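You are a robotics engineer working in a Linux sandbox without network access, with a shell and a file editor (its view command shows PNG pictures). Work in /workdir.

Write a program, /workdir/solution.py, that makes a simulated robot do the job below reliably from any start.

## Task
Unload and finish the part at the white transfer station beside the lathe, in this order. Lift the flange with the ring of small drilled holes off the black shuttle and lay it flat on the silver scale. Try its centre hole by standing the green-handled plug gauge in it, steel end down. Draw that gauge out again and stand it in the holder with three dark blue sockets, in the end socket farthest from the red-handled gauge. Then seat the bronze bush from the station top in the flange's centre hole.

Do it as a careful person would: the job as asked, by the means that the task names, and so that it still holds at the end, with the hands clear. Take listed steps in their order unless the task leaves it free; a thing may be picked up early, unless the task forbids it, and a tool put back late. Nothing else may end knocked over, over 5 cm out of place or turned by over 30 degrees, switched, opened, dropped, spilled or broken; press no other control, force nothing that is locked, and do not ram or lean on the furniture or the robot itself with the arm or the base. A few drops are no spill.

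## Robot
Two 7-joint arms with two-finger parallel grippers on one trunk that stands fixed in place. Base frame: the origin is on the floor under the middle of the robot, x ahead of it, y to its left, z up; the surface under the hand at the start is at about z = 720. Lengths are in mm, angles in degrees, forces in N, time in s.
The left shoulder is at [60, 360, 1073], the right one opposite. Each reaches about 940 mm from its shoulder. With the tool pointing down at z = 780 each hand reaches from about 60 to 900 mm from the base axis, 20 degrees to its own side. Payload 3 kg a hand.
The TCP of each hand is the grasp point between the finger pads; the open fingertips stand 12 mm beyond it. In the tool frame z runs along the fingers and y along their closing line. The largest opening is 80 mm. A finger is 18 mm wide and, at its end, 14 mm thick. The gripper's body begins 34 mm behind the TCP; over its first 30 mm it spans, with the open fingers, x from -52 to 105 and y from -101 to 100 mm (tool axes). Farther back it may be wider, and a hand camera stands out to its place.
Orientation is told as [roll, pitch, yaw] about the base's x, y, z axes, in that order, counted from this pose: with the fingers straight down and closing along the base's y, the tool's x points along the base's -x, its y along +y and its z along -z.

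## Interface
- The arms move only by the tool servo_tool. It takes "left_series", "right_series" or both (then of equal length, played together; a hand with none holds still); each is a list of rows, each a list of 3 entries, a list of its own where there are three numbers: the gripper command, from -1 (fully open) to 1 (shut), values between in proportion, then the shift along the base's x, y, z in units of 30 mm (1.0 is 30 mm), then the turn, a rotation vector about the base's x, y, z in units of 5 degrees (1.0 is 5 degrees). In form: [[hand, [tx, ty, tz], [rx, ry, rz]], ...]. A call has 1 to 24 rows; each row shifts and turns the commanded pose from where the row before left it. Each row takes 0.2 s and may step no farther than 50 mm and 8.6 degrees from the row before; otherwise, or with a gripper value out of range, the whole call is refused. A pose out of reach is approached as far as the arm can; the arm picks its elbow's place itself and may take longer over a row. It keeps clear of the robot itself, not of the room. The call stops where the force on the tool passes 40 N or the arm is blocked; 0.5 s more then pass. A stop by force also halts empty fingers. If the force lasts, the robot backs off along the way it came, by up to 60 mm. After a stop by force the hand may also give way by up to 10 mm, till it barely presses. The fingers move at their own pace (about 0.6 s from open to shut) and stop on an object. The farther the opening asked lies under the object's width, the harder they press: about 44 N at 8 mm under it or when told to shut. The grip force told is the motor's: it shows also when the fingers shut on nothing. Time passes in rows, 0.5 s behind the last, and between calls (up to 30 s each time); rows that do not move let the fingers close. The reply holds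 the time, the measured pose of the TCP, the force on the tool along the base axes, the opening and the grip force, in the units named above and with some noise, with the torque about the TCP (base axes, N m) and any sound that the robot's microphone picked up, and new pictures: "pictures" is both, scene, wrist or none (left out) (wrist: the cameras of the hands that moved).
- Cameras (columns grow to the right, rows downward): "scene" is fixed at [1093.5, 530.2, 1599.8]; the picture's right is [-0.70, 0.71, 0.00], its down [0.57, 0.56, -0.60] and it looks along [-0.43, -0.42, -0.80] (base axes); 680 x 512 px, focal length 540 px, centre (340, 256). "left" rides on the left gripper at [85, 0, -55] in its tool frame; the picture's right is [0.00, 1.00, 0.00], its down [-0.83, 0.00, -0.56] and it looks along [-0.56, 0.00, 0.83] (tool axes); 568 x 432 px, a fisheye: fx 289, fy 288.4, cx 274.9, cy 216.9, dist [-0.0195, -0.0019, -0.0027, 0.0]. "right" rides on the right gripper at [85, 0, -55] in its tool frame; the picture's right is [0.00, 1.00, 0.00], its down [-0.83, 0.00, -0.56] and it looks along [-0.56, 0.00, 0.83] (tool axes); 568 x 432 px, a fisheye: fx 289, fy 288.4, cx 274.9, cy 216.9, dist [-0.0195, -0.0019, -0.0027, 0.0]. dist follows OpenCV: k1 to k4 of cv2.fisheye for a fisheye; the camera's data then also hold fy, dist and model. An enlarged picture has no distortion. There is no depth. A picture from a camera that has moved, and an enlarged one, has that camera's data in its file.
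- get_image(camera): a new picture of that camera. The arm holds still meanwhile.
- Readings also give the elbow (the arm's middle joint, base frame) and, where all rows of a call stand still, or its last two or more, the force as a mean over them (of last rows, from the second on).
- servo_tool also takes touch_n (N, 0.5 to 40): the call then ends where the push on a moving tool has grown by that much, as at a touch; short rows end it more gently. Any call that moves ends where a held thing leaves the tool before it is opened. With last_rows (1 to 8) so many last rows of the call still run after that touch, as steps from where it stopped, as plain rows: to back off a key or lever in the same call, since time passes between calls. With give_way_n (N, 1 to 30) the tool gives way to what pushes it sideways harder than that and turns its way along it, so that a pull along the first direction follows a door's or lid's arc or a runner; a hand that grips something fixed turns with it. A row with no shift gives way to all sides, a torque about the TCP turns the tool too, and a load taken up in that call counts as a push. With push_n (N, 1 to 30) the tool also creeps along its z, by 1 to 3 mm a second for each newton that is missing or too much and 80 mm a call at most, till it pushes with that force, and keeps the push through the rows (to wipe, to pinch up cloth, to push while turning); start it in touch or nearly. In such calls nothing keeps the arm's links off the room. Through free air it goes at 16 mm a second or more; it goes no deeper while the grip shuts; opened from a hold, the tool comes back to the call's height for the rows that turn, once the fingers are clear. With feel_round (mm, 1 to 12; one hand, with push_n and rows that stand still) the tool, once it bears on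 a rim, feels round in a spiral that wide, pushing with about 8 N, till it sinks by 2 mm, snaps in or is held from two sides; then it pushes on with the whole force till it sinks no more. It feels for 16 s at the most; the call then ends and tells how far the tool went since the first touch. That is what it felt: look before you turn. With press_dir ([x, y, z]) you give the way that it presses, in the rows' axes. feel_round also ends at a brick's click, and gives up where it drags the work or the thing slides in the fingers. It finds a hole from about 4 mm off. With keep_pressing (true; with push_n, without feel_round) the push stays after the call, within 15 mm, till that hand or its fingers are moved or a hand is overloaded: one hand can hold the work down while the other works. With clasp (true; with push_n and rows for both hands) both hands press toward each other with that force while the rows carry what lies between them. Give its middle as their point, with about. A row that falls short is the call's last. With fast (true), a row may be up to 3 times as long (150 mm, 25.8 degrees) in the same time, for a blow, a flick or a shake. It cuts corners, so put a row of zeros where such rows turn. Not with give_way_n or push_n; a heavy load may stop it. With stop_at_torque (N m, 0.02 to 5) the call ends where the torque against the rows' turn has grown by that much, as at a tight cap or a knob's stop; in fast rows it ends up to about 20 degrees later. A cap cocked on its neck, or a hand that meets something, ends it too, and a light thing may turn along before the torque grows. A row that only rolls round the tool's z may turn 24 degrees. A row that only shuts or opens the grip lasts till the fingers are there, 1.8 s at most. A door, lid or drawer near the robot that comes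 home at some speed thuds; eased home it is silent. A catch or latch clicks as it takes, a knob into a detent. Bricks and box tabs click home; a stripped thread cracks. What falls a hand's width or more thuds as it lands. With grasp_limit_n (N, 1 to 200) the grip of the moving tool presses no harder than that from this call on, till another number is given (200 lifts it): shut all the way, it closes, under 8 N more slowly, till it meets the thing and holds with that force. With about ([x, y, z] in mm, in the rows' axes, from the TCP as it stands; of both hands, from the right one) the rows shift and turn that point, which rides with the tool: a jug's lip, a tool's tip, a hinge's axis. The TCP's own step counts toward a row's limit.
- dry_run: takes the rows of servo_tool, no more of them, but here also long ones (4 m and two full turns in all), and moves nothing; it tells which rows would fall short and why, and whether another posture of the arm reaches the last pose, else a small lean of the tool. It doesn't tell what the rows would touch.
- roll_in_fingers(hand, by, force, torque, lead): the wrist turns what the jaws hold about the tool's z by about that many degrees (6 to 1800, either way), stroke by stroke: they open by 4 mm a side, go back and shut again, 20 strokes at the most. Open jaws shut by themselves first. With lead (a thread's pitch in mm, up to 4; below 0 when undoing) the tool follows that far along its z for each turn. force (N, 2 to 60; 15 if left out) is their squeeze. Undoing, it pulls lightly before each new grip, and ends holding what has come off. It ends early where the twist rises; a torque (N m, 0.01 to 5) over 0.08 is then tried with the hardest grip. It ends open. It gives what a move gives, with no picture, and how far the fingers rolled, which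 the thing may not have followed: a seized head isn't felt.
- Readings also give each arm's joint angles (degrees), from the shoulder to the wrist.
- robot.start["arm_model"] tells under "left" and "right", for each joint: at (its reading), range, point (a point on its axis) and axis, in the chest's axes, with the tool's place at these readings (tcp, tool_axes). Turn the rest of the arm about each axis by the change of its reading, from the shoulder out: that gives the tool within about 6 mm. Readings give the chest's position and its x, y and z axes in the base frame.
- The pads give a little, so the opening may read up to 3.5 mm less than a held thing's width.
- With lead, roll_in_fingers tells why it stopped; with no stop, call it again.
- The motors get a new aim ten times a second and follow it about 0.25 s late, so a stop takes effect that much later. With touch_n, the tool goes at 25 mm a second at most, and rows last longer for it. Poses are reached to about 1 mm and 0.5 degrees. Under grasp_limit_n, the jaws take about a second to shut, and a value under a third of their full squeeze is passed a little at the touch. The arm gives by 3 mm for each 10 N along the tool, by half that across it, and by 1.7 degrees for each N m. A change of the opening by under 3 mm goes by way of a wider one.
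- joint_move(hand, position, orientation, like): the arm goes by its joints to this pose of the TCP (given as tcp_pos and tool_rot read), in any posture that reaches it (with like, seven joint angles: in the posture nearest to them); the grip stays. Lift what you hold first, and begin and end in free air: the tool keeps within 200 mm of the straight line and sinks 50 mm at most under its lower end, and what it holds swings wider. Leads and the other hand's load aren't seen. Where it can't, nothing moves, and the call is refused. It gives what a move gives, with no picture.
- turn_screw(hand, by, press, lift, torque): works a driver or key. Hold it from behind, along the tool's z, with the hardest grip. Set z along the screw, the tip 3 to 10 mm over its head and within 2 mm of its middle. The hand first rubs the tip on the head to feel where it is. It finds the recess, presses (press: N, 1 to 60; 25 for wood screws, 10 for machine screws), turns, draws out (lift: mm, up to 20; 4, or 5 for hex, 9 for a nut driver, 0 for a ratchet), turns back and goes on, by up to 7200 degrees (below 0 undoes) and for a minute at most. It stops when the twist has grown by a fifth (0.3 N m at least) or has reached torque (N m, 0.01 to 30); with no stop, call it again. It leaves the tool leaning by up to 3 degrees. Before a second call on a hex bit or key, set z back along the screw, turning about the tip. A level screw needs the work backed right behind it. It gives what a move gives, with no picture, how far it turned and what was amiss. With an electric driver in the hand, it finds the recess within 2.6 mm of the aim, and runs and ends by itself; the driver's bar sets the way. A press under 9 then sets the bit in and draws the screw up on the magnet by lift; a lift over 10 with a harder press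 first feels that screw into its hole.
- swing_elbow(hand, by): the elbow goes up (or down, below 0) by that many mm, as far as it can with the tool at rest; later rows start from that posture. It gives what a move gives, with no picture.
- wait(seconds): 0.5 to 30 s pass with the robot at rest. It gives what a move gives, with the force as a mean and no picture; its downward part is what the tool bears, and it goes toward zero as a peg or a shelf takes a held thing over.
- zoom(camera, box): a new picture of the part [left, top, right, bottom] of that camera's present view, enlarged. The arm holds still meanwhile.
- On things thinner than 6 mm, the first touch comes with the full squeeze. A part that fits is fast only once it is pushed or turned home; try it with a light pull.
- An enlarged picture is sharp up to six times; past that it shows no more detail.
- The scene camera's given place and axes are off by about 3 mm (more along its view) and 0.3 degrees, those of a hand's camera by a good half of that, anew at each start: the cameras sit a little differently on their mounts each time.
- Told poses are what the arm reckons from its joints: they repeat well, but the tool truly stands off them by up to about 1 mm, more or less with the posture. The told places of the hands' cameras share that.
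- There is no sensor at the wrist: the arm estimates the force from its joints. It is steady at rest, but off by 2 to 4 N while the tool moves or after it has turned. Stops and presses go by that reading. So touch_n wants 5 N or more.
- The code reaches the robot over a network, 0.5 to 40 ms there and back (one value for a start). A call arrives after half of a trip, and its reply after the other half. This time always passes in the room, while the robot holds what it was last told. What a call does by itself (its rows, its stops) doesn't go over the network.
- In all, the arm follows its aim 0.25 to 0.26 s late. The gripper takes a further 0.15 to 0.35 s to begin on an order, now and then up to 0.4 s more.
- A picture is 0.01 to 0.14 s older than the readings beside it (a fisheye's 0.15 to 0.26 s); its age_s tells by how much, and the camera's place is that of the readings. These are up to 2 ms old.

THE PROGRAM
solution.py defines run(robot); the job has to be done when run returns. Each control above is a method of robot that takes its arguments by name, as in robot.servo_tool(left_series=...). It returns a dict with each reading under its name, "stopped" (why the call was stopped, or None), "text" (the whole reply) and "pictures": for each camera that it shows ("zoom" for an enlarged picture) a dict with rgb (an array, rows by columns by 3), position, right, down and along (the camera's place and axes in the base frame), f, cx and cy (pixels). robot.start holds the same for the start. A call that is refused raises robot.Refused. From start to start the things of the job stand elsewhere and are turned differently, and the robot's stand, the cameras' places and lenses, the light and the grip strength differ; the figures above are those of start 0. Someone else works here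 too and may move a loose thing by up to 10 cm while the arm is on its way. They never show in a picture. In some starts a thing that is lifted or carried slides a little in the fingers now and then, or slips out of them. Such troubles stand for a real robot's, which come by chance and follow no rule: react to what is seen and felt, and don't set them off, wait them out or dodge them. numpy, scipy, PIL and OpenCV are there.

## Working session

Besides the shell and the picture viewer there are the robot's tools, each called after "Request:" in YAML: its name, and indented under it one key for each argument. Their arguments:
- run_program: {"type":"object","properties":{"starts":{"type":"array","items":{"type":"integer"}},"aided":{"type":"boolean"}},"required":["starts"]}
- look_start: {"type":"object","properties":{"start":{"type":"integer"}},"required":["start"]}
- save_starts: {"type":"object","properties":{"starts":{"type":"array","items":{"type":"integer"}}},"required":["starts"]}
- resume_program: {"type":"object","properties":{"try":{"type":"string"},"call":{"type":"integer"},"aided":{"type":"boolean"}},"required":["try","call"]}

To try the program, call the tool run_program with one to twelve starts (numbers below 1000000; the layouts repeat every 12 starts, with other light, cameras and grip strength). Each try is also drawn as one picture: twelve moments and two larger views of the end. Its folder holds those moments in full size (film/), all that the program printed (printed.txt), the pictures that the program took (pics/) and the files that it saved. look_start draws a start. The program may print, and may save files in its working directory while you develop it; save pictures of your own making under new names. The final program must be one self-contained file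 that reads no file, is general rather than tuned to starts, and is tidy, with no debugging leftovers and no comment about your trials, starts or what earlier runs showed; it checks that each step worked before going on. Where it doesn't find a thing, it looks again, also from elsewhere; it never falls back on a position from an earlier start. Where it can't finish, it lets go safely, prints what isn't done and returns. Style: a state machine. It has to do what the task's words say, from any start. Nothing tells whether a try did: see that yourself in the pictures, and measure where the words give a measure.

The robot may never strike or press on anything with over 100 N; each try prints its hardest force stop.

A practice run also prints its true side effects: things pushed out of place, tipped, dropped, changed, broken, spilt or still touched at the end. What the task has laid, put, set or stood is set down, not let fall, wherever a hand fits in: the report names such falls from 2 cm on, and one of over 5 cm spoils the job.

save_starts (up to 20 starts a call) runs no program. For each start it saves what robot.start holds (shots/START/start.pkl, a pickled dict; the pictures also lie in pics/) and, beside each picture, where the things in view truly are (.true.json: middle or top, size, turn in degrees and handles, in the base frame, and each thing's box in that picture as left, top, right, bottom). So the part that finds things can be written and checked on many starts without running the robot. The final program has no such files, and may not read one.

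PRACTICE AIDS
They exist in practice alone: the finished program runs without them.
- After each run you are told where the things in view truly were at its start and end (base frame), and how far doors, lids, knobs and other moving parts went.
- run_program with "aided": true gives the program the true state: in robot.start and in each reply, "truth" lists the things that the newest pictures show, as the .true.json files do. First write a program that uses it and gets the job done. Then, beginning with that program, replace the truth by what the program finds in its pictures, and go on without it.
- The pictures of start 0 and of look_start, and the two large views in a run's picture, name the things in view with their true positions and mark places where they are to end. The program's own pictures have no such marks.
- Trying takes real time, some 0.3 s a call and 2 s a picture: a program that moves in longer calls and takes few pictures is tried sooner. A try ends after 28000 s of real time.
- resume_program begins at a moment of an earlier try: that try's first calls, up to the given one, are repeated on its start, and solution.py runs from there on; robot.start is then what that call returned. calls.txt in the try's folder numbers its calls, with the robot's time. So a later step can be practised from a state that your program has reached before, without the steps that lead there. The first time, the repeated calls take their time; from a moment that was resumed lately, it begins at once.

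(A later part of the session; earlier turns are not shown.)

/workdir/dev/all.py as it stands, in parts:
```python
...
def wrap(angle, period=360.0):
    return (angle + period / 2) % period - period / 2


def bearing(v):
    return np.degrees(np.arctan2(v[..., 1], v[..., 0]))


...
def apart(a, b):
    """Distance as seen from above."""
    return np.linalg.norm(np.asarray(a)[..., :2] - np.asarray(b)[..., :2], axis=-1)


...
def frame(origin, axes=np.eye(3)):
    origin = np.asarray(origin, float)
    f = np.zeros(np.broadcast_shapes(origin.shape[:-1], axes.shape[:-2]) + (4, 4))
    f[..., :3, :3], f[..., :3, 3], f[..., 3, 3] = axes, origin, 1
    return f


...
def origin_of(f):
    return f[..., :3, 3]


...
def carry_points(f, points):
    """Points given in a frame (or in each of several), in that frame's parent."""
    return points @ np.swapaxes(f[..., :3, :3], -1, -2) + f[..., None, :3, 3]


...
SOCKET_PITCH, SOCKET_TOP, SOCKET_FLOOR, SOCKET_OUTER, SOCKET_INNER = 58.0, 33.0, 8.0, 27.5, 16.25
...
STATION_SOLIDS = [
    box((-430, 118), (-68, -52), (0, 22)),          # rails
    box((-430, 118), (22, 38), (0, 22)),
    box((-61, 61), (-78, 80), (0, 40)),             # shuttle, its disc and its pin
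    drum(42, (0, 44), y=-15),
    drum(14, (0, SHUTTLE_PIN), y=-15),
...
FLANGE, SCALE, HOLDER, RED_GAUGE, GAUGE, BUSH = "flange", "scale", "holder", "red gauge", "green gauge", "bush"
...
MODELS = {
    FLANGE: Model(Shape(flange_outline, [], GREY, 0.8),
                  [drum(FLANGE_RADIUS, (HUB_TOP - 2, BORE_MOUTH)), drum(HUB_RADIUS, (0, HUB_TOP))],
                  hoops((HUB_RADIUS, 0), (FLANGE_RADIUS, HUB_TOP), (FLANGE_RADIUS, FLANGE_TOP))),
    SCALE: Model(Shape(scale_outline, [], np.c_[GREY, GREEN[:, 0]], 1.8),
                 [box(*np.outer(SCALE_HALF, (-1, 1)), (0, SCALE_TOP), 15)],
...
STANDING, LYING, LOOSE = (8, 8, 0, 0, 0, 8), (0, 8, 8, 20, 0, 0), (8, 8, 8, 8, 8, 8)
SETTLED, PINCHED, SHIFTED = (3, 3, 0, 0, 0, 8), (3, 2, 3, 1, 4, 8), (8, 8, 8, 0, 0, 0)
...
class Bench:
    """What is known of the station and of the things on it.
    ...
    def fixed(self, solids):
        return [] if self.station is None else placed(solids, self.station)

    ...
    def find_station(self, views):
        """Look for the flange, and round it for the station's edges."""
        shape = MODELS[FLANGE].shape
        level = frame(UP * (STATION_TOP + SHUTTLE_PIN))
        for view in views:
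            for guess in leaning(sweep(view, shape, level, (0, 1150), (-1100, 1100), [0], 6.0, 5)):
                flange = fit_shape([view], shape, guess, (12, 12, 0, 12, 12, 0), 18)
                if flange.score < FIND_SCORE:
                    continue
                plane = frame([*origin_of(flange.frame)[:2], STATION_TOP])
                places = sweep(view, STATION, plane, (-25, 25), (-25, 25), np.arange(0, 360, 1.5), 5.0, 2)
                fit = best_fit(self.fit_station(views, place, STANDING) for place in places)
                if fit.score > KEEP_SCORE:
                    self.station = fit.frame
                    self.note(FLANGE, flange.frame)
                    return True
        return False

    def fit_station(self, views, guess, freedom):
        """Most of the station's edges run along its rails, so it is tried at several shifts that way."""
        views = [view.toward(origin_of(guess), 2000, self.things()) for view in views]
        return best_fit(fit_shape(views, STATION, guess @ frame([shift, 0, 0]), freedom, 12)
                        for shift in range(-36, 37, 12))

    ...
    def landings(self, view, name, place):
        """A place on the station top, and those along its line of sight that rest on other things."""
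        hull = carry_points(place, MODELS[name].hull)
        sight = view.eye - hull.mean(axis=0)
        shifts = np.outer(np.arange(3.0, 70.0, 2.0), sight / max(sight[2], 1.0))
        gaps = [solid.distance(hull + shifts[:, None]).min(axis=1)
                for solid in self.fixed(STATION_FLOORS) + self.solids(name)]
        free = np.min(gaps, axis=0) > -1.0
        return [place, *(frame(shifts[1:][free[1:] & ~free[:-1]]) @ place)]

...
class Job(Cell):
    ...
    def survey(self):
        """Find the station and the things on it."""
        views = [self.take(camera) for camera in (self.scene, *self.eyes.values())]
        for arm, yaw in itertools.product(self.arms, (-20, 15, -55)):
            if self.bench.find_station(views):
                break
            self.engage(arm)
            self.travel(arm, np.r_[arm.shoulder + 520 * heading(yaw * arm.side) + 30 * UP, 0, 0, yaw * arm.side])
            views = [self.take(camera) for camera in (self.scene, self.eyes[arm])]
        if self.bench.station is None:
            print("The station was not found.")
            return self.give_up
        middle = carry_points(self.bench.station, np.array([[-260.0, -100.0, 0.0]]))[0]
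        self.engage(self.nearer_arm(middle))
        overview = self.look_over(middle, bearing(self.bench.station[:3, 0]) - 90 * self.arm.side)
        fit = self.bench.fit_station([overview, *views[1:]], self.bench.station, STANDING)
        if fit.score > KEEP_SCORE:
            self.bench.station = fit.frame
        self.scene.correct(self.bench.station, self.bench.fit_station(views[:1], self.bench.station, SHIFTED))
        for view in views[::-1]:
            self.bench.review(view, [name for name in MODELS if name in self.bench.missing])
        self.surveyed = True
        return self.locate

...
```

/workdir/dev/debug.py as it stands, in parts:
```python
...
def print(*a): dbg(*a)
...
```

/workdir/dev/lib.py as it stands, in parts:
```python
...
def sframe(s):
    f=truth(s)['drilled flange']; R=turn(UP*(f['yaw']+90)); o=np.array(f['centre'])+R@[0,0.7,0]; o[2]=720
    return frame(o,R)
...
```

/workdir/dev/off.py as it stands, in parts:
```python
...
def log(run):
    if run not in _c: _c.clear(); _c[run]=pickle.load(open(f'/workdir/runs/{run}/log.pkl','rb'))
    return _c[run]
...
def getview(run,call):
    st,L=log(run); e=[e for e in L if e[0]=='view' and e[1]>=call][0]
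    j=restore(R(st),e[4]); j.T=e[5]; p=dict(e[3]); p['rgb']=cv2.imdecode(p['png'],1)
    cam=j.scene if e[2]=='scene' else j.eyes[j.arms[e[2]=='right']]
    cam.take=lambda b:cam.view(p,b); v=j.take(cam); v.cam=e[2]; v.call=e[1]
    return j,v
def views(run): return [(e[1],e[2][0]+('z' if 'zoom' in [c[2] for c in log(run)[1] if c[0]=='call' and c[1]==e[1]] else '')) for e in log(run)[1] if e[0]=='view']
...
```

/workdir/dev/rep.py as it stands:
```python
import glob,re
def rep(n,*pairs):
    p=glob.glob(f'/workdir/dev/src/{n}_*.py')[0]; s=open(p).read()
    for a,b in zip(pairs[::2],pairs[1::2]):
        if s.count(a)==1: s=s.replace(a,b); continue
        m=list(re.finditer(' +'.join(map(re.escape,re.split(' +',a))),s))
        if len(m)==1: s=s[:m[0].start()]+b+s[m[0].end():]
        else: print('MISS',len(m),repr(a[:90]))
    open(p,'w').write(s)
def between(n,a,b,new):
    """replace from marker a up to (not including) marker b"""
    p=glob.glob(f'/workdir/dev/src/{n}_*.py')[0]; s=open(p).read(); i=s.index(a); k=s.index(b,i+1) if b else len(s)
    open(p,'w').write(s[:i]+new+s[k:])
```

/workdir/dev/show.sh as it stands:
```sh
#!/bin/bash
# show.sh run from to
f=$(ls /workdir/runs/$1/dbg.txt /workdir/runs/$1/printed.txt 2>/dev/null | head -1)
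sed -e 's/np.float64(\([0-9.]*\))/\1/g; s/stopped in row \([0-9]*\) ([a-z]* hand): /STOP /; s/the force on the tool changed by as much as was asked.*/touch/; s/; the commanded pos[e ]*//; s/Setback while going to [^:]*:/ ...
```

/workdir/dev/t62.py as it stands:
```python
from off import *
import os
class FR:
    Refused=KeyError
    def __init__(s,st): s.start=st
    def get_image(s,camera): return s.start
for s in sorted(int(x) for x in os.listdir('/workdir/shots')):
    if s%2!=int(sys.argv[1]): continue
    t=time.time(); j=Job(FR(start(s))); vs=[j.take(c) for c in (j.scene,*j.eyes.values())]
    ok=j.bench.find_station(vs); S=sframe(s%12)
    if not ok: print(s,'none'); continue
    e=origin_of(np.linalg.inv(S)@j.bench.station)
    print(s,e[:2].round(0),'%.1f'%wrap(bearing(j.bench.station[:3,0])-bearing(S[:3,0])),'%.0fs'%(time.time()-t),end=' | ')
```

```bash
cd /workdir/dev; cat > t63.py <<'E'
from off import *
import os
seen=set()
for run in sorted(os.listdir('/workdir/runs'))[::-1]:
    if not os.path.exists(f'/workdir/runs/{run}/log.pkl'): continue
    s=int(run.split('start')[1])
    if s in seen or s%2!=int(sys.argv[1]): continue
    try:
        st,L=log(run)
        es=[e for e in L if e[0]=='state']
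        if es[0][2]!='survey' or es[0][1]: continue
        V=views(run)[:4]; vs=[getview(run,c)[1] for c,_ in V]
    except Exception as e: continue
    seen.add(s)
    b=Bench(); S=sframe(s%12)
    if not b.find_station(vs[:3]): print(run,'none'); continue
    e0=origin_of(np.linalg.inv(S)@b.station)
    f=b.fit_station([vs[3],*vs[1:3]],b.station,STANDING); e=origin_of(np.linalg.inv(S)@f.frame)
    g=b.fit_station(vs[:1],f.frame,SHIFTED)
    print(run,e0[:2].round(0),e[:2].round(0),'%.1f'%wrap(bearing(f.frame[:3,0])-bearing(S[:3,0])),'%.2f'%f.score,'scene',(origin_of(f.frame)-origin_of(g.frame)).round(0),'%.2f'%g.score)
E
python3 t63.py 0 > o0.txt & python3 t63.py 1 > o1.txt; wait; cat o0.txt o1.txt
```

```text
040_start70 [-4. -3.] [2. 1.] 0.1 0.72 scene [6. 3. 0.] 0.82
040_start68 [-1. -0.] [-1.  0.] 0.2 0.75 scene [-10.   1.   8.] 0.83
040_start66 [-1. -2.] [-2. -3.] -0.2 0.78 scene [ 1. -7. -6.] 0.80
031_start60 [-2.  1.] [-2.  1.] 0.3 0.68 scene [-4. -2. -9.] 0.93
020_start58 [-2.  5.] [-2.  0.] 0.3 0.63 scene [ 5. -7.  1.] 0.81
020_start52 [ 0. -2.] [-0. -2.] -0.3 0.71 scene [-11.   5.  -6.] 0.83
020_start50 [4. 1.] [-1. -2.] -0.2 0.64 scene [-9.  9. -3.] 0.91
020_start48 [ 6. -1.] [-2.  2.] 0.4 0.65 scene [-8. -3. -1.] 0.93
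019_start44 [-4. -1.] [2. 0.] 0.3 0.64 scene [ 2.  5. -5.] 0.87
019_start42 [-2.  0.] [-2. -0.] 0.3 0.73 scene [ 1. -1. -9.] 0.89
019_start30 [-3. -2.] [ 1. -3.] -0.1 0.74 scene [ 3.  3. -2.] 0.86
017_start40 [-1. -0.] [-0. -2.] -0.1 0.74 scene [ 2.  3. -0.] 0.79
017_start38 [-10.   9.] [-1. -3.] -0.2 0.63 scene [  7. -12.  -3.] 0.91
016_start34 [-0. -2.] [-0. -2.] -0.1 0.84 scene [ 2. -4.  4.] 0.89
016_start32 [ 6. -1.] [-1.  1.] -0.1 0.79 scene [-11.   1.  -4.] 0.87
016_start28 [1. 0.] [-0.  1.] -0.2 0.70 scene [-2.  3. -4.] 0.90
016_start24 [-4.  0.] [-3. -2.] 0.0 0.74 scene [-2. -6.  3.] 0.88
015_start2 [ 0. -3.] [ 0. -3.] -0.2 0.66 scene [-16.  -3. -10.] 0.86
040_start71 [-1. -1.] [-0.  2.] 0.4 0.63 scene [ 8.  2. -5.] 0.78
040_start69 [-2.  0.] [-1.  0.] -0.0 0.81 scene [-3.  1. -3.] 0.88
040_start67 [0. 0.] [0. 1.] 0.1 0.77 scene [-4. -3.  1.] 0.91
040_start65 [0. 0.] [0. 0.] -0.1 0.79 scene [ 3. -0. -6.] 0.75
040_start61 [ 0. -2.] [ 0. -3.] -0.4 0.72 scene [-4. -4. -5.] 0.84
034_start59 [ 4. -2.] [-1. -0.] 0.2 0.76 scene [-4. -2.  5.] 0.92
031_start55 [ 6. -5.] [-0.  0.] 0.3 0.78 scene [-2.  2.  4.] 0.76
031_start53 [-1. -2.] [-1. -1.] -0.2 0.83 scene [ -2.  -6. -10.] 0.85
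031_start51 [7. 1.] [0. 2.] 0.4 0.67 scene [-3. -6.  1.] 0.86
020_start57 [-0. -1.] [-1. -2.] 0.1 0.66 scene [ 1. -2. -0.] 0.91
020_start49 [6. 1.] [0. 0.] -0.1 0.76 scene [-5.  3.  5.] 0.80
019_start11 [-1. -0.] [-1. -1.] -0.1 0.83 scene [-1.  2.  5.] 0.79
017_start45 [-2.  3.] [ 1. -0.] 0.1 0.75 scene [-0. -3. -9.] 0.80
017_start37 [-1. -4.] [-0. -2.] -0.2 0.76 scene [10.  3. -6.] 0.82
016_start33 [-0.  0.] [1. 2.] 0.2 0.58 scene [-3. 13.  2.] 0.84
016_start31 [-1. -1.] [-1. -1.] 0.2 0.77 scene [-8. -1.  4.] 0.89
016_start27 [-4.  1.] [-2.  2.] 0.5 0.68 scene [ 5. -2.  1.] 0.80
016_start25 [48. -1.] [-1. -1.] -0.0 0.75 scene [-4.  7. -0.] 0.88
015_start5 [ 1. -1.] [ 1. -1.] -0.0 0.77 scene [-0.  4. -5.] 0.81
010_start1 [0. 2.] [1. 3.] 0.5 0.80 scene [2. 1. 4.] 0.91
```

```bash
cd /workdir/dev; cat > p1.py <<'E'
from rep import *
rep(40,'''(-25, 25), (-25, 25), np''','''(-15, 16), (-15, 16), np''',
'''self.fit_station(views, place, STANDING) for''','''self.fit_station(views, place, STANDING, 0) for''',
'''    def fit_station(self, views, guess, freedom):''','''    def fit_station(self, views, guess, freedom, span):''',
'''range(-36, 37, 12))''','''range(-span, span + 1, 12))''')
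rep(80,'''self.bench.station, STANDING)''','''self.bench.station, STANDING, 48)''',
'''self.bench.station, SHIFTED))''','''self.bench.station, SHIFTED, 12))''')
E
python3 p1.py; sed -i 's/b.station,STANDING)/b.station,STANDING,48)/; s/f.frame,SHIFTED)/f.frame,SHIFTED,12)/' t63.py
python3 t63.py 0 > o0.txt & python3 t63.py 1 > o1.txt; wait; cat o0.txt o1.txt | awk '{$1=""; printf "%s |", $0}' | sed 's/\.\([] ]\)/\1/g; s/scene//g; s/  */ /g'; python3 t62.py 0 > o0.txt & python3 t62.py 1 > o1.txt; wait; cat o0.txt o1.txt
W=200 bash show.sh 040_start66 | tail -12
```

```text
 [-4 -3] [2 1] 0.1 0.72 [7 3 0] 0.82 | [-1 -0] [-1 0] 0.2 0.75 [-10 1 8] 0.83 | [-1 -2] [-2 -3] -0.2 0.78 [ 1 -7 -6] 0.80 | [-3 -1] [-3 -1] -0.1 0.67 [-3 -2 -9] 0.83 | [-2 5] [-2 0] 0.3 0.63 [ 5 -7 1] 0.81 | [ 0 -3] [-0 -2] -0.3 0.71 [-11 5 -6] 0.83 | [ 4 -10] [-1 -2] -0.2 0.64 [-9 9 -3] 0.91 | [6 1] [-2 3] 0.5 0.65 [-9 -3 -0] 0.91 | [-1 -1] [2 0] 0.3 0.63 [ 3 5 -5] 0.87 | [-4 0] [-2 -0] 0.3 0.74 [ 1 -1 -9] 0.89 | [-3 -2] [ 1 -3] -0.1 0.74 [ 3 3 -2] 0.86 | [-0 -2] [-0 -2] -0.1 0.74 [ 2 2 -0] 0.79 | [-10 9] [-1 -3] -0.2 0.63 [ 7 -12 -3] 0.91 | [-0 -2] [-0 -2] -0.1 0.84 [ 2 -4 4] 0.89 | [ 6 -1] [-1 1] -0.1 0.79 [-11 1 -4] 0.87 | [0 0] [-0 1] -0.2 0.70 [-2 3 -4] 0.90 | [-3 -2] [-3 -2] -0.1 0.71 [-3 -7 2] 0.88 | [ 0 -3] [ 0 -3] -0.2 0.66 [-16 -3 -11] 0.86 | [-8 -1] [-0 2] 0.5 0.63 [ 7 2 -6] 0.79 | [-2 0] [-1 0] -0.0 0.81 [-3 1 -3] 0.88 | [6 1] [0 1] 0.1 0.77 [-4 -3 1] 0.91 | [-0 1] [0 0] -0.1 0.79 [ 3 -0 -6] 0.76 | [ 0 -2] [ 0 -3] -0.4 0.72 [-4 -4 -5] 0.84 | [-1 -1] [-1 -0] 0.2 0.76 [-4 -1 5] 0.92 | [-1 0] [-1 -1] 0.3 0.73 [ 1 -1 -0] 0.74 | [-1 -2] [-1 -1] -0.2 0.83 [ -2 -6 -10] 0.85 | [7 1] [0 2] 0.4 0.67 [-3 -6 1] 0.86 | [-0 -1] [-1 -2] 0.1 0.66 [ 1 -2 -0] 0.91 | [6 1] [0 0] -0.1 0.75 [-5 3 5] 0.81 | [ 6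 -1] [-1 -1] -0.1 0.84 [-1 2 5] 0.79 | [-2 3] [ 1 -0] 0.1 0.75 [-0 -3 -9] 0.80 | [-15 -3] [-0 -2] -0.2 0.76 [10 3 -6] 0.82 | [-3 0] [1 2] 0.3 0.57 [-3 13 2] 0.83 | [ 8 -6] [-1 -1] 0.1 0.77 [-8 -1 4] 0.89 | [-4 1] [-2 2] 0.5 0.68 [ 5 -2 1] 0.80 | [ 2 -5] [-1 -1] -0.0 0.73 [-4 7 -0] 0.88 | [ 1 -1] [ 1 -0] -0.0 0.78 [-0 4 -5] 0.81 | [1 3] [1 2] 0.4 0.80 [1 1 4] 0.91 |0 [-1. -1.] -0.2 1s | 2 [ 1. -3.] 0.1 1s | 4 [1. 1.] 0.3 5s | 6 [ 0. -1.] -0.1 2s | 8 [1. 1.] 0.0 1s | 10 [-0. -9.] 0.2 1s | 12 [-2. -1.] -0.5 1s | 14 [-1.  1.] -0.1 1s | 16 [-7.  1.] 0.0 1s | 18 [0. 1.] -0.1 1s | 1 [1. 1.] -0.1 1s | 3 [-5.  8.] 0.1 1s | 5 [ 0. -1.] 0.2 1s | 7 [-2.  0.] 0.2 1s | 9 [1. 0.] 0.3 1s | 11 [ 6. -1.] -0.1 2s | 13 [6. 0.] -0.5 1s | 15 [-2. -1.] 0.0 1s | 17 [1. 1.] 0.4 1s | 19 [-3. -0.] -0.0 1s |  hold #196 [0.8 0.2 92.7 0. 20.5 0. ] G [510.5 -75.6 941.2] tilt 20.2 err [-2.5 -0.6 0.2] tt 20 [0.92, 0.89]
 review #197: holder [457. -21.6 736.5] tilt 0.0 err [-41. 38.4 0.5] tt 0 g1.9
 way cost inf of 1 (0.5s)
SETBACK no hand can take the G there.
== #197 t=323 cpu=95 give_up [G -> holder] left at [521.5 -72.7 974.5 0. 0.3 -164.4] w 15.4
 #198 left [691.2 38.6 889.4 0.1 20.3 -159.9] F [-2.6 1.8 -0.4] w 15.4 STOP the force on the tool passed its limit at 40 N (the readings are from after the stop); the commande 
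 #199 left touch_n=10.0 [691.3 38.8 886.4 1.5 20.3 -159.8] F [1.5 -2.8 -1.5] w 15.4 STOP touch
 #200 left touch_n=13.0 [690.1 41.9 887.8 2.2 20.4 -159.6] F [0.1 1.8 -1.6] w 15.4 STOP the force on the tool passed its limit at 40 N (the readings are from after the stop); the commanded 
 TRUTH put green plug gauge [694.0, 42.0, 853.0] -> [693.0, 35.0, 790.0] tilt 5
 #201 left [691.4 39.5 885.5 1.7 20. -159.7] F [-0.1 0.9 0.4] w 44.4 STOP the force on the tool passed its limit at 40 N (the readings are from after the stop); the commanded 
 TRUTH moved green plug gauge [693.0, 35.0, 790.0] -> [694.0, 40.0, 777.0] tilt 0
Not done: stand the G in the holder; seat the bush in the flange.
```

```bash
cd /workdir/dev; cat > p1.py <<'E'
from rep import *
rep(40,'''        hull = carry_points(place, MODELS[name].hull)
        solids = self.fixed(STATION_SOLIDS)
''','''        if name == HOLDER and RED_GAUGE not in self.missing:
            # Two of its rings also fit one socket farther on; then the red gauge is not at an end.
            not_ends = carry_points(place, np.outer((-2, 0, 2), (SOCKET_PITCH, 0, 0)))
            if apart(not_ends, origin_of(self.places[RED_GAUGE])).min() < SOCKET_INNER:
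                return False
        hull = carry_points(place, MODELS[name].hull)
        solids = self.fixed(STATION_SOLIDS)
''')
E
python3 p1.py; cat build.sh; bash build.sh; cat src/70_handling.py
```

```text
#!/bin/bash
# build.sh [final]
cd /workdir/dev
if [ "$1" = final ]; then cat src/*.py > ../solution.py; else cat src/*.py debug.py "$@" > ../solution.py; fi
python3 -m py_compile ../solution.py; d=hist/$(date +%d%H%M%S); mkdir -p $d; cp src/*.py debug.py $d; wc -l ../solution.py
2203 ../solution.py
# ---------------------------------------------------------------- how things are taken and put

# A step takes a thing to a support, where it sinks by that depth.
Step = namedtuple("Step", "thing support depth words")
LAY_FLANGE, TRY_BORE, STOW_GAUGE, SEAT_BUSH = STEPS = (
    Step(FLANGE, SCALE, 0.0, "lay the flange on the scale"),
    Step(GAUGE, FLANGE, BORE_MOUTH, "stand the green gauge in the flange's centre hole"),
    Step(GAUGE, HOLDER, SOCKET_TOP - SOCKET_FLOOR, "stand the green gauge in the holder"),
    Step(BUSH, FLANGE, COLLAR_SEAT, "seat the bush in the flange"),
)

# A hold is the tool's frame in the thing's frame; the fingers close along the thing's y.
Handling = namedtuple("Handling", [
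    "opening",      # of the fingers, to take the thing
    "squeeze",      # of the fingers, to carry it
    "widths",       # between which the fingers read when they hold it
    "load",         # the thing as spheres
    "holds",        # the usual holds, with their costs
    "makeshifts",   # holds for where there is no room for those
    "heights",      # between which a hold is still good for the job
    "pitches",      # likewise
    "leans",        # at which the thing may be let go at a stopover
    "grips",        # for when it has fallen
    "regrips",      # tool poses, of which one must be free where it is laid down along x
])

# A grip is at a height along a fallen thing, with the fingers up to so far askew.
# A makeshift grip only serves to bring the thing into the open.
Grip = namedtuple("Grip", "height skew makeshift")


def pitched_holds(height, costs):
    return [(frame_of([0, 0, height, 0, pitch, 0]), cost) for pitch, cost in costs.items()]


def wreath(radius, z, count, size):
    return np.c_[ring(radius, z, count=count)[:, :3], np.full(count, size)]


HANDLING = {
    # One finger goes into the centre hole and the other over the rim.
    FLANGE: Handling(
        opening=FULL_OPENING, squeeze=FULL_GRIP, widths=(70.0, 79.0),
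        load=np.vstack([wreath(83, 29, 24, 8), wreath(55, 34, 8, 14), wreath(22, 11, 8, 11)]),
        holds=[(frame_of([0, side * 51.7, 21, 0, 0, 0]), 0) for side in (-1, 1)], makeshifts=[],
        heights=(0, 50), pitches=(-45, 45), leans=(0,), grips=[], regrips=[]),
    GAUGE: Handling(
        opening=44.0, squeeze=FULL_GRIP, widths=(11.0, 33.0),
        load=np.vstack([balls(16, [0], [0], [14, 26]), balls(10, [0], [0], range(46, 107, 15))]),
        holds=pitched_holds(92, {20: 0, 10: 3, 28: 3, 0: 8, 36: 10, 50: 25, -20: 25}),
        makeshifts=pitched_holds(108, {20: 0, 0: 5, 40: 10, -28: 20, 55: 25}),
        heights=(70, 112), pitches=(-30, 58), leans=(0, 94),
        grips=[Grip(101, 30, False), Grip(85, 30, False), Grip(105, 45, True), Grip(78, 45, True),
               Grip(52, 30, True), Grip(17, 15, True)],
        regrips=[[93, 0, 17, 0, 0, 0], [93, 0, 17, 0, 0, 180]]),
    # The bush is cradled: with the hand upright, its collar rests on the pads even if they lose their grip.
    # A hard squeeze would shoot it out.  If it is upside down, it is first laid on its side.
    BUSH: Handling(
        opening=52.0, squeeze=GENTLE_GRIP, widths=(22.0, 46.0), load=balls(16, [0], [0], [14]),
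        holds=pitched_holds(17, {0: 0, 10: 8, 20: 10, -12: 12, -20: 16, 28: 22}),
        makeshifts=pitched_holds(30, {10: 0, 20: 0, -12: 5, -23: 8, 35: 10, 48: 20, -35: 20}),
        heights=(13, 38), pitches=(-24, 38), leans=(0, 11, 22, 31, 85, 100, 113, 180),
        grips=[Grip(26, 15, False), Grip(14, 90, True)],
        regrips=[[26, 0, 23, 0, 36, 0], [26, 0, 23, 0, -25, 180]]),
}
HOVER, LIFT, LOW_LIFT = 45.0, 55.0, 16.0
SECOND_STOPOVER = 60.0      # what it costs if one stopover only leads to another
SPINS = spin(np.arange(0.0, 360.0, 10.0))
# The way into the bore: how far a plug's low edge is beyond the wall and under the mouth, and its tilt.
ENTRY_PATH = [(-5, -3, 17), (-5, 3.5, 17), (2.5, 4.5, 17), (4, 6, 11), (5.5, 6, 0), (4.7, 6, 0)]
# Where the bush stands, counted from its seat, while the fingers shift up to this height of it.
LEDGE, COLLAR_HOLD = frame([27, 0, COLLAR_SEAT]), 28.0

# A way tells which arm takes the thing in which pose, how it then holds it, and in which pose it
# puts it on which support (None for a stopover on the station top), tilting it to which side.
Way = namedtuple("Way", "cost arm pick hold put support side", defaults=[np.inf] + [None] * 6)


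def cheapest(ways):
    return min(ways, key=lambda way: way.cost, default=Way())


def alike(tools, pose):
    """Whether the fingers would stand much as they do in a pose."""
    other = frame_of(pose)
    return ((np.linalg.norm(origin_of(tools) - origin_of(other), axis=-1) < 12)
            & (np.abs(tools[:, :3, 1] @ other[:3, 1]) > 0.9))


def tightness(room):
    return np.where(room < LEAST_ROOM, np.inf, (30.0 - room).clip(0) ** 2 / 20)


def has_fallen(name, place):
    return name != FLANGE and slant(axis_of(place)) > 12


def grip_shift(name, hold):
    """How far the fingers must shift up a thing before it can go into the bore."""
    height = origin_of(hold)[2]
    return COLLAR_HOLD - height if name == BUSH and height < COLLAR_HOLD - 3 else 0.0


def load_of(name, hold):
    load = HANDLING[name].load
    return np.c_[carry_points(np.linalg.inv(hold), load[:, :3]), load[:, 3]]


def leaned(name, angle):
    """The frame of a thing that touches the ground leaning about its y."""
    place = frame(np.zeros(3), turn([0, angle, 0]))
    return frame(-UP * carry_points(place, MODELS[name].hull)[:, 2].min()) @ place if angle else place


def lined_up(axis, point, height, tool):
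    """The hold on a fallen thing; it turns about the gripped point to line up with the fingers."""
    across = tool[:3, 1]
    if abs(axis @ across) > 0.71:
        axis, across = across * np.sign(axis @ across), unit(np.cross(UP, across))
    else:
        axis = unit(axis - (axis @ across) * across)
    return np.linalg.inv(frame(point - height * axis, np.c_[np.cross(across, axis), across, axis])) @ tool


def entry(side, ahead, depth, tilt):
    """A plug's frame, counted from the bore's mouth, as it leans over its low edge to one side along y."""
    return (frame([0, side * ahead, -depth])
            @ turned_about([0, side * PLUG_RADIUS, 0], turn([-side * tilt, 0, 0])))


def scale_margin(points):
    """How far a hub at these points of the scale's frame is from the edge, and from a tare key at either end."""
    edge_gap = np.min(SCALE_HALF - np.abs(points[..., :2]), axis=-1)
    key_gap = np.minimum(apart(points, TARE_KEY), apart(-points, TARE_KEY)) - 25
    return np.minimum(edge_gap, key_gap) - HUB_RADIUS


def seat_of(step, places):
    """Where the step's thing belongs."""
    if step.support == SCALE:
        return places[SCALE] @ frame(UP * SCALE_TOP)
    if step.support == FLANGE:
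        return places[FLANGE] @ frame(UP * (BORE_MOUTH - step.depth))
    ends = sockets(places[HOLDER])[::2]
    return ends[apart(origin_of(ends), origin_of(places[RED_GAUGE])).argmax()]


class Options:
    """The ways to take a step's thing and to put it down, as things stand.

    The first arm is preferred, and poses near those that have failed are not.
    """

    def __init__(self, bench, step, arms, failed):
        self.bench, self.step, self.arms, self.failed = bench, step, arms, failed
        self.thing, self.handling = step.thing, HANDLING[step.thing]

    def planner(self, arm, hold=None, support=None):
        beneath = {None: (), HOLDER: (HOLDER,)}.get(support, (FLANGE, SCALE))
        load = NO_LOAD if hold is None else load_of(self.thing, hold)
        return Planner(arm, self.bench.obstacles(self.thing, *beneath), self.handling.opening, load, down=True)

    def best_pose(self, planner, frames, costs, holds, yaw, limit=np.inf):
        """Choose one of a thing's frames, with room for all the holds; give the first hold's pose there."""
        tools = frames @ holds[0]
        poses = planner.build.poses(tools)
        costs = (costs + 0.02 * np.abs(poses[:, 5] - yaw) + 25 * np.abs(tools[:, 2, 1])
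                 + sum(30 * alike(tools, pose) for pose in self.failed)
                 + np.where(slant(-axis_of(tools)) > 70, np.inf, 0))
        bound = costs + tightness(planner.build.posture(poses).slack)
        order = np.argsort(bound)[:np.sum(bound < limit)]
        for first in range(0, len(order), 500):
            batch = order[first:first + 500]
            live = batch[planner.room(poses[batch]) >= LEAST_ROOM]
            if len(live):
                break
        else:
            return None, np.inf
        poses = poses[live]
        passes = [raised(poses, height) for height in (0.0, LIFT / 2, LIFT)]
        passes += [planner.build.poses(frames[live] @ hold) for hold in holds[1:]]
        room = np.min([planner.room(each) for each in passes], axis=0)
        roofed = np.min([planner.room(raised(poses, height)) for height in (90, 130)], axis=0) < 0
        totals = costs[live] + tightness(room) + 6 * roofed
        return poses[totals.argmin()], totals.min()

    def upright_picks(self, arm, place, holds):
        for hold, cost in holds:
            pose, cost = self.best_pose(self.planner(arm), place @ SPINS, cost, [hold], arm.aim[5])
            yield Way(cost, arm, pose, hold)

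    def fallen_picks(self, arm, place, grip):
        axis = axis_of(place)
        if slant(axis) > 160:
            grip = grip._replace(height=6.0, skew=90)
        point = origin_of(place) + grip.height * axis
        swings = self.thing == GAUGE and not grip.makeshift
        rises, asides, rolls, skews, flips = combinations(
            (4.5, 7.5, 12) if self.thing == GAUGE else (0, 3.5, 7), (0, -5, 5) if grip.makeshift else (0,),
            (0, -16, 16) if grip.makeshift else (0,), range(-grip.skew, grip.skew + 1, 15), (0, 180)).T
        yaws = bearing(axis) + flips + skews
        points = point + np.outer(rises, UP) + asides[:, None] * heading(yaws + 90)
        costs = rises ** 2 / 4 + np.abs(asides) + (slant(axis) < 160) * wrap(skews, 90) ** 2 / 30
        costs[swings & (rises > 10)] = np.inf
        planner = self.planner(arm)
        for pitch in (0, 15, -15, 30, -25, 42):
            tools = frame_of(np.c_[points, rolls, np.full(len(yaws), pitch), yaws])
            pose, cost = self.best_pose(planner, tools, costs + 0.3 * abs(pitch), [np.eye(4)], arm.aim[5])
            if cost < (np.inf if grip.makeshift else 60):
                yield Way(cost, arm, pose, lined_up(UP if swings else axis, point, grip.height, frame_of(pose)))

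    def picks(self, place, makeshift=False):
        """The ways to take the thing, the best first."""
        picks = []
        for rank, arm in enumerate(self.arms):
            ways = self.upright_picks(arm, place, self.handling.makeshifts if makeshift else self.handling.holds)
            if has_fallen(self.thing, place):
                ways = [way for grip in self.handling.grips if grip.makeshift == makeshift
                        for way in self.fallen_picks(arm, place, grip)]
            picks += [way._replace(cost=way.cost + 4 * rank) for way in ways if way.cost < np.inf]
        return sorted(picks, key=lambda way: way.cost)

    def to_support(self, way):
        step, hold = self.step, way.hold
        _, _, height, _, pitch, _ = pose_of(hold)
        if (axis_of(hold)[2] > 0 or height != np.clip(height, *self.handling.heights)
                or pitch != np.clip(pitch, *self.handling.pitches)):
            return
        points = np.zeros((1, 3))
        if step.support == SCALE:
            points = lattice(range(-60, 61, 6), range(-84, 85, 6))
            points = points[scale_margin(points) > -10]
        frames = (seat_of(step, self.bench.places) @ frame(points)[:, None] @ SPINS).reshape(-1, 4, 4)
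        costs = np.repeat(2 * apart(points, (0, 0)) - 3 * scale_margin(points).clip(max=0), len(SPINS))
        planner = self.planner(way.arm, hold, step.support)
        shift = grip_shift(self.thing, hold)
        for side in (-1, 1) if step.support == FLANGE else (0,):
            holds = [frame(UP * shift) @ hold]
            if side:
                holds.append(frame(UP * step.depth) @ entry(side, *ENTRY_PATH[2]) @ holds[0])
            if shift:
                holds.append(LEDGE @ hold)
            pose, cost = self.best_pose(planner, frames, costs, holds, way.pick[5])
            if cost < np.inf:
                yield way._replace(cost=way.cost + cost, put=raised(pose, -shift), support=step.support, side=side)

    def direct(self, picks):
        return cheapest(way for pick in picks for way in self.to_support(pick))

    def open_spots(self, near):
        """Places on the open part of the station top, each turned every way, and their costs."""
        grid = lattice(range(-440, 101, 30), range(-335, -109, 25))
        points = carry_points(self.bench.station, grid)
        solids = self.bench.solids(self.thing) + self.bench.fixed([BASE_PLATE])
        room = np.min([grid[:, 1] - STATION_Y[0],
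                       *(solid.distance(points + UP * height) for solid in solids for height in (5, 45))], axis=0)
        costs = 0.01 * apart(points, near) + 0.5 * (70 - room).clip(0)
        best = [k for k in np.argsort(costs) if room[k] > 28][:60]
        return frame(points[best])[:, None] @ SPINS, costs[best, None]

    def onward_costs(self, spots, lying):
        """What it would cost to take the thing up again from each spot, and to go on with it."""
        def taking(arm, hold):
            poses = arm.poses(spots @ hold).reshape(-1, 6)
            return tightness(self.planner(arm).room(poses)).reshape(-1, len(SPINS))

        if lying:
            return np.min([taking(arm, frame_of(pose)) for arm in self.arms for pose in self.handling.regrips], axis=0)
        costs = np.full(spots.shape[:2], np.inf)
        for arm in self.arms:
            ways = (self.direct([Way(cost, arm, arm.aim, hold)]) for hold, cost in self.handling.holds)
            for way in itertools.islice((way for way in ways if way.cost < np.inf), 4):
                costs = np.minimum(costs, way.cost + taking(arm, way.hold).min(axis=1, keepdims=True))
        return costs.clip(max=costs.min() + SECOND_STOPOVER)

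    def stopover(self, picks, dead_end=np.inf):
        """The best way to a place on the station top; one from which there is no way on costs that much."""
        spots, spot_costs = self.open_spots(picks[0].pick)
        best, onward = Way(), {}
        for lean, pick, flip in itertools.product(self.handling.leans, picks, (0, 180)):
            lying, least = 45 < lean < 135, pick.cost + 3 * lean
            if least >= best.cost or not len(spots):
                continue
            if lying not in onward:
                onward[lying] = (spot_costs + self.onward_costs(spots, lying).clip(max=dead_end)).ravel()
            hold = leaned(self.thing, lean) @ spin(flip) @ pick.hold
            pose, cost = self.best_pose(self.planner(pick.arm, pick.hold), spots.reshape(-1, 4, 4),
                                        least + onward[lying], [hold], pick.pick[5], best.cost)
            best = cheapest([best, pick._replace(cost=cost, put=pose, support=None, side=0)])
        return best

    def best_way(self, picks):
        """Straight to the support if that can be done, else to a place from which it can."""
        way = self.direct(picks)
        return way if way.cost < np.inf or not picks else self.stopover(picks[:20])

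    def way_from(self, place):
        way = self.best_way(self.picks(place))
        return way if way.cost < np.inf else self.best_way(self.picks(place, makeshift=True))
```

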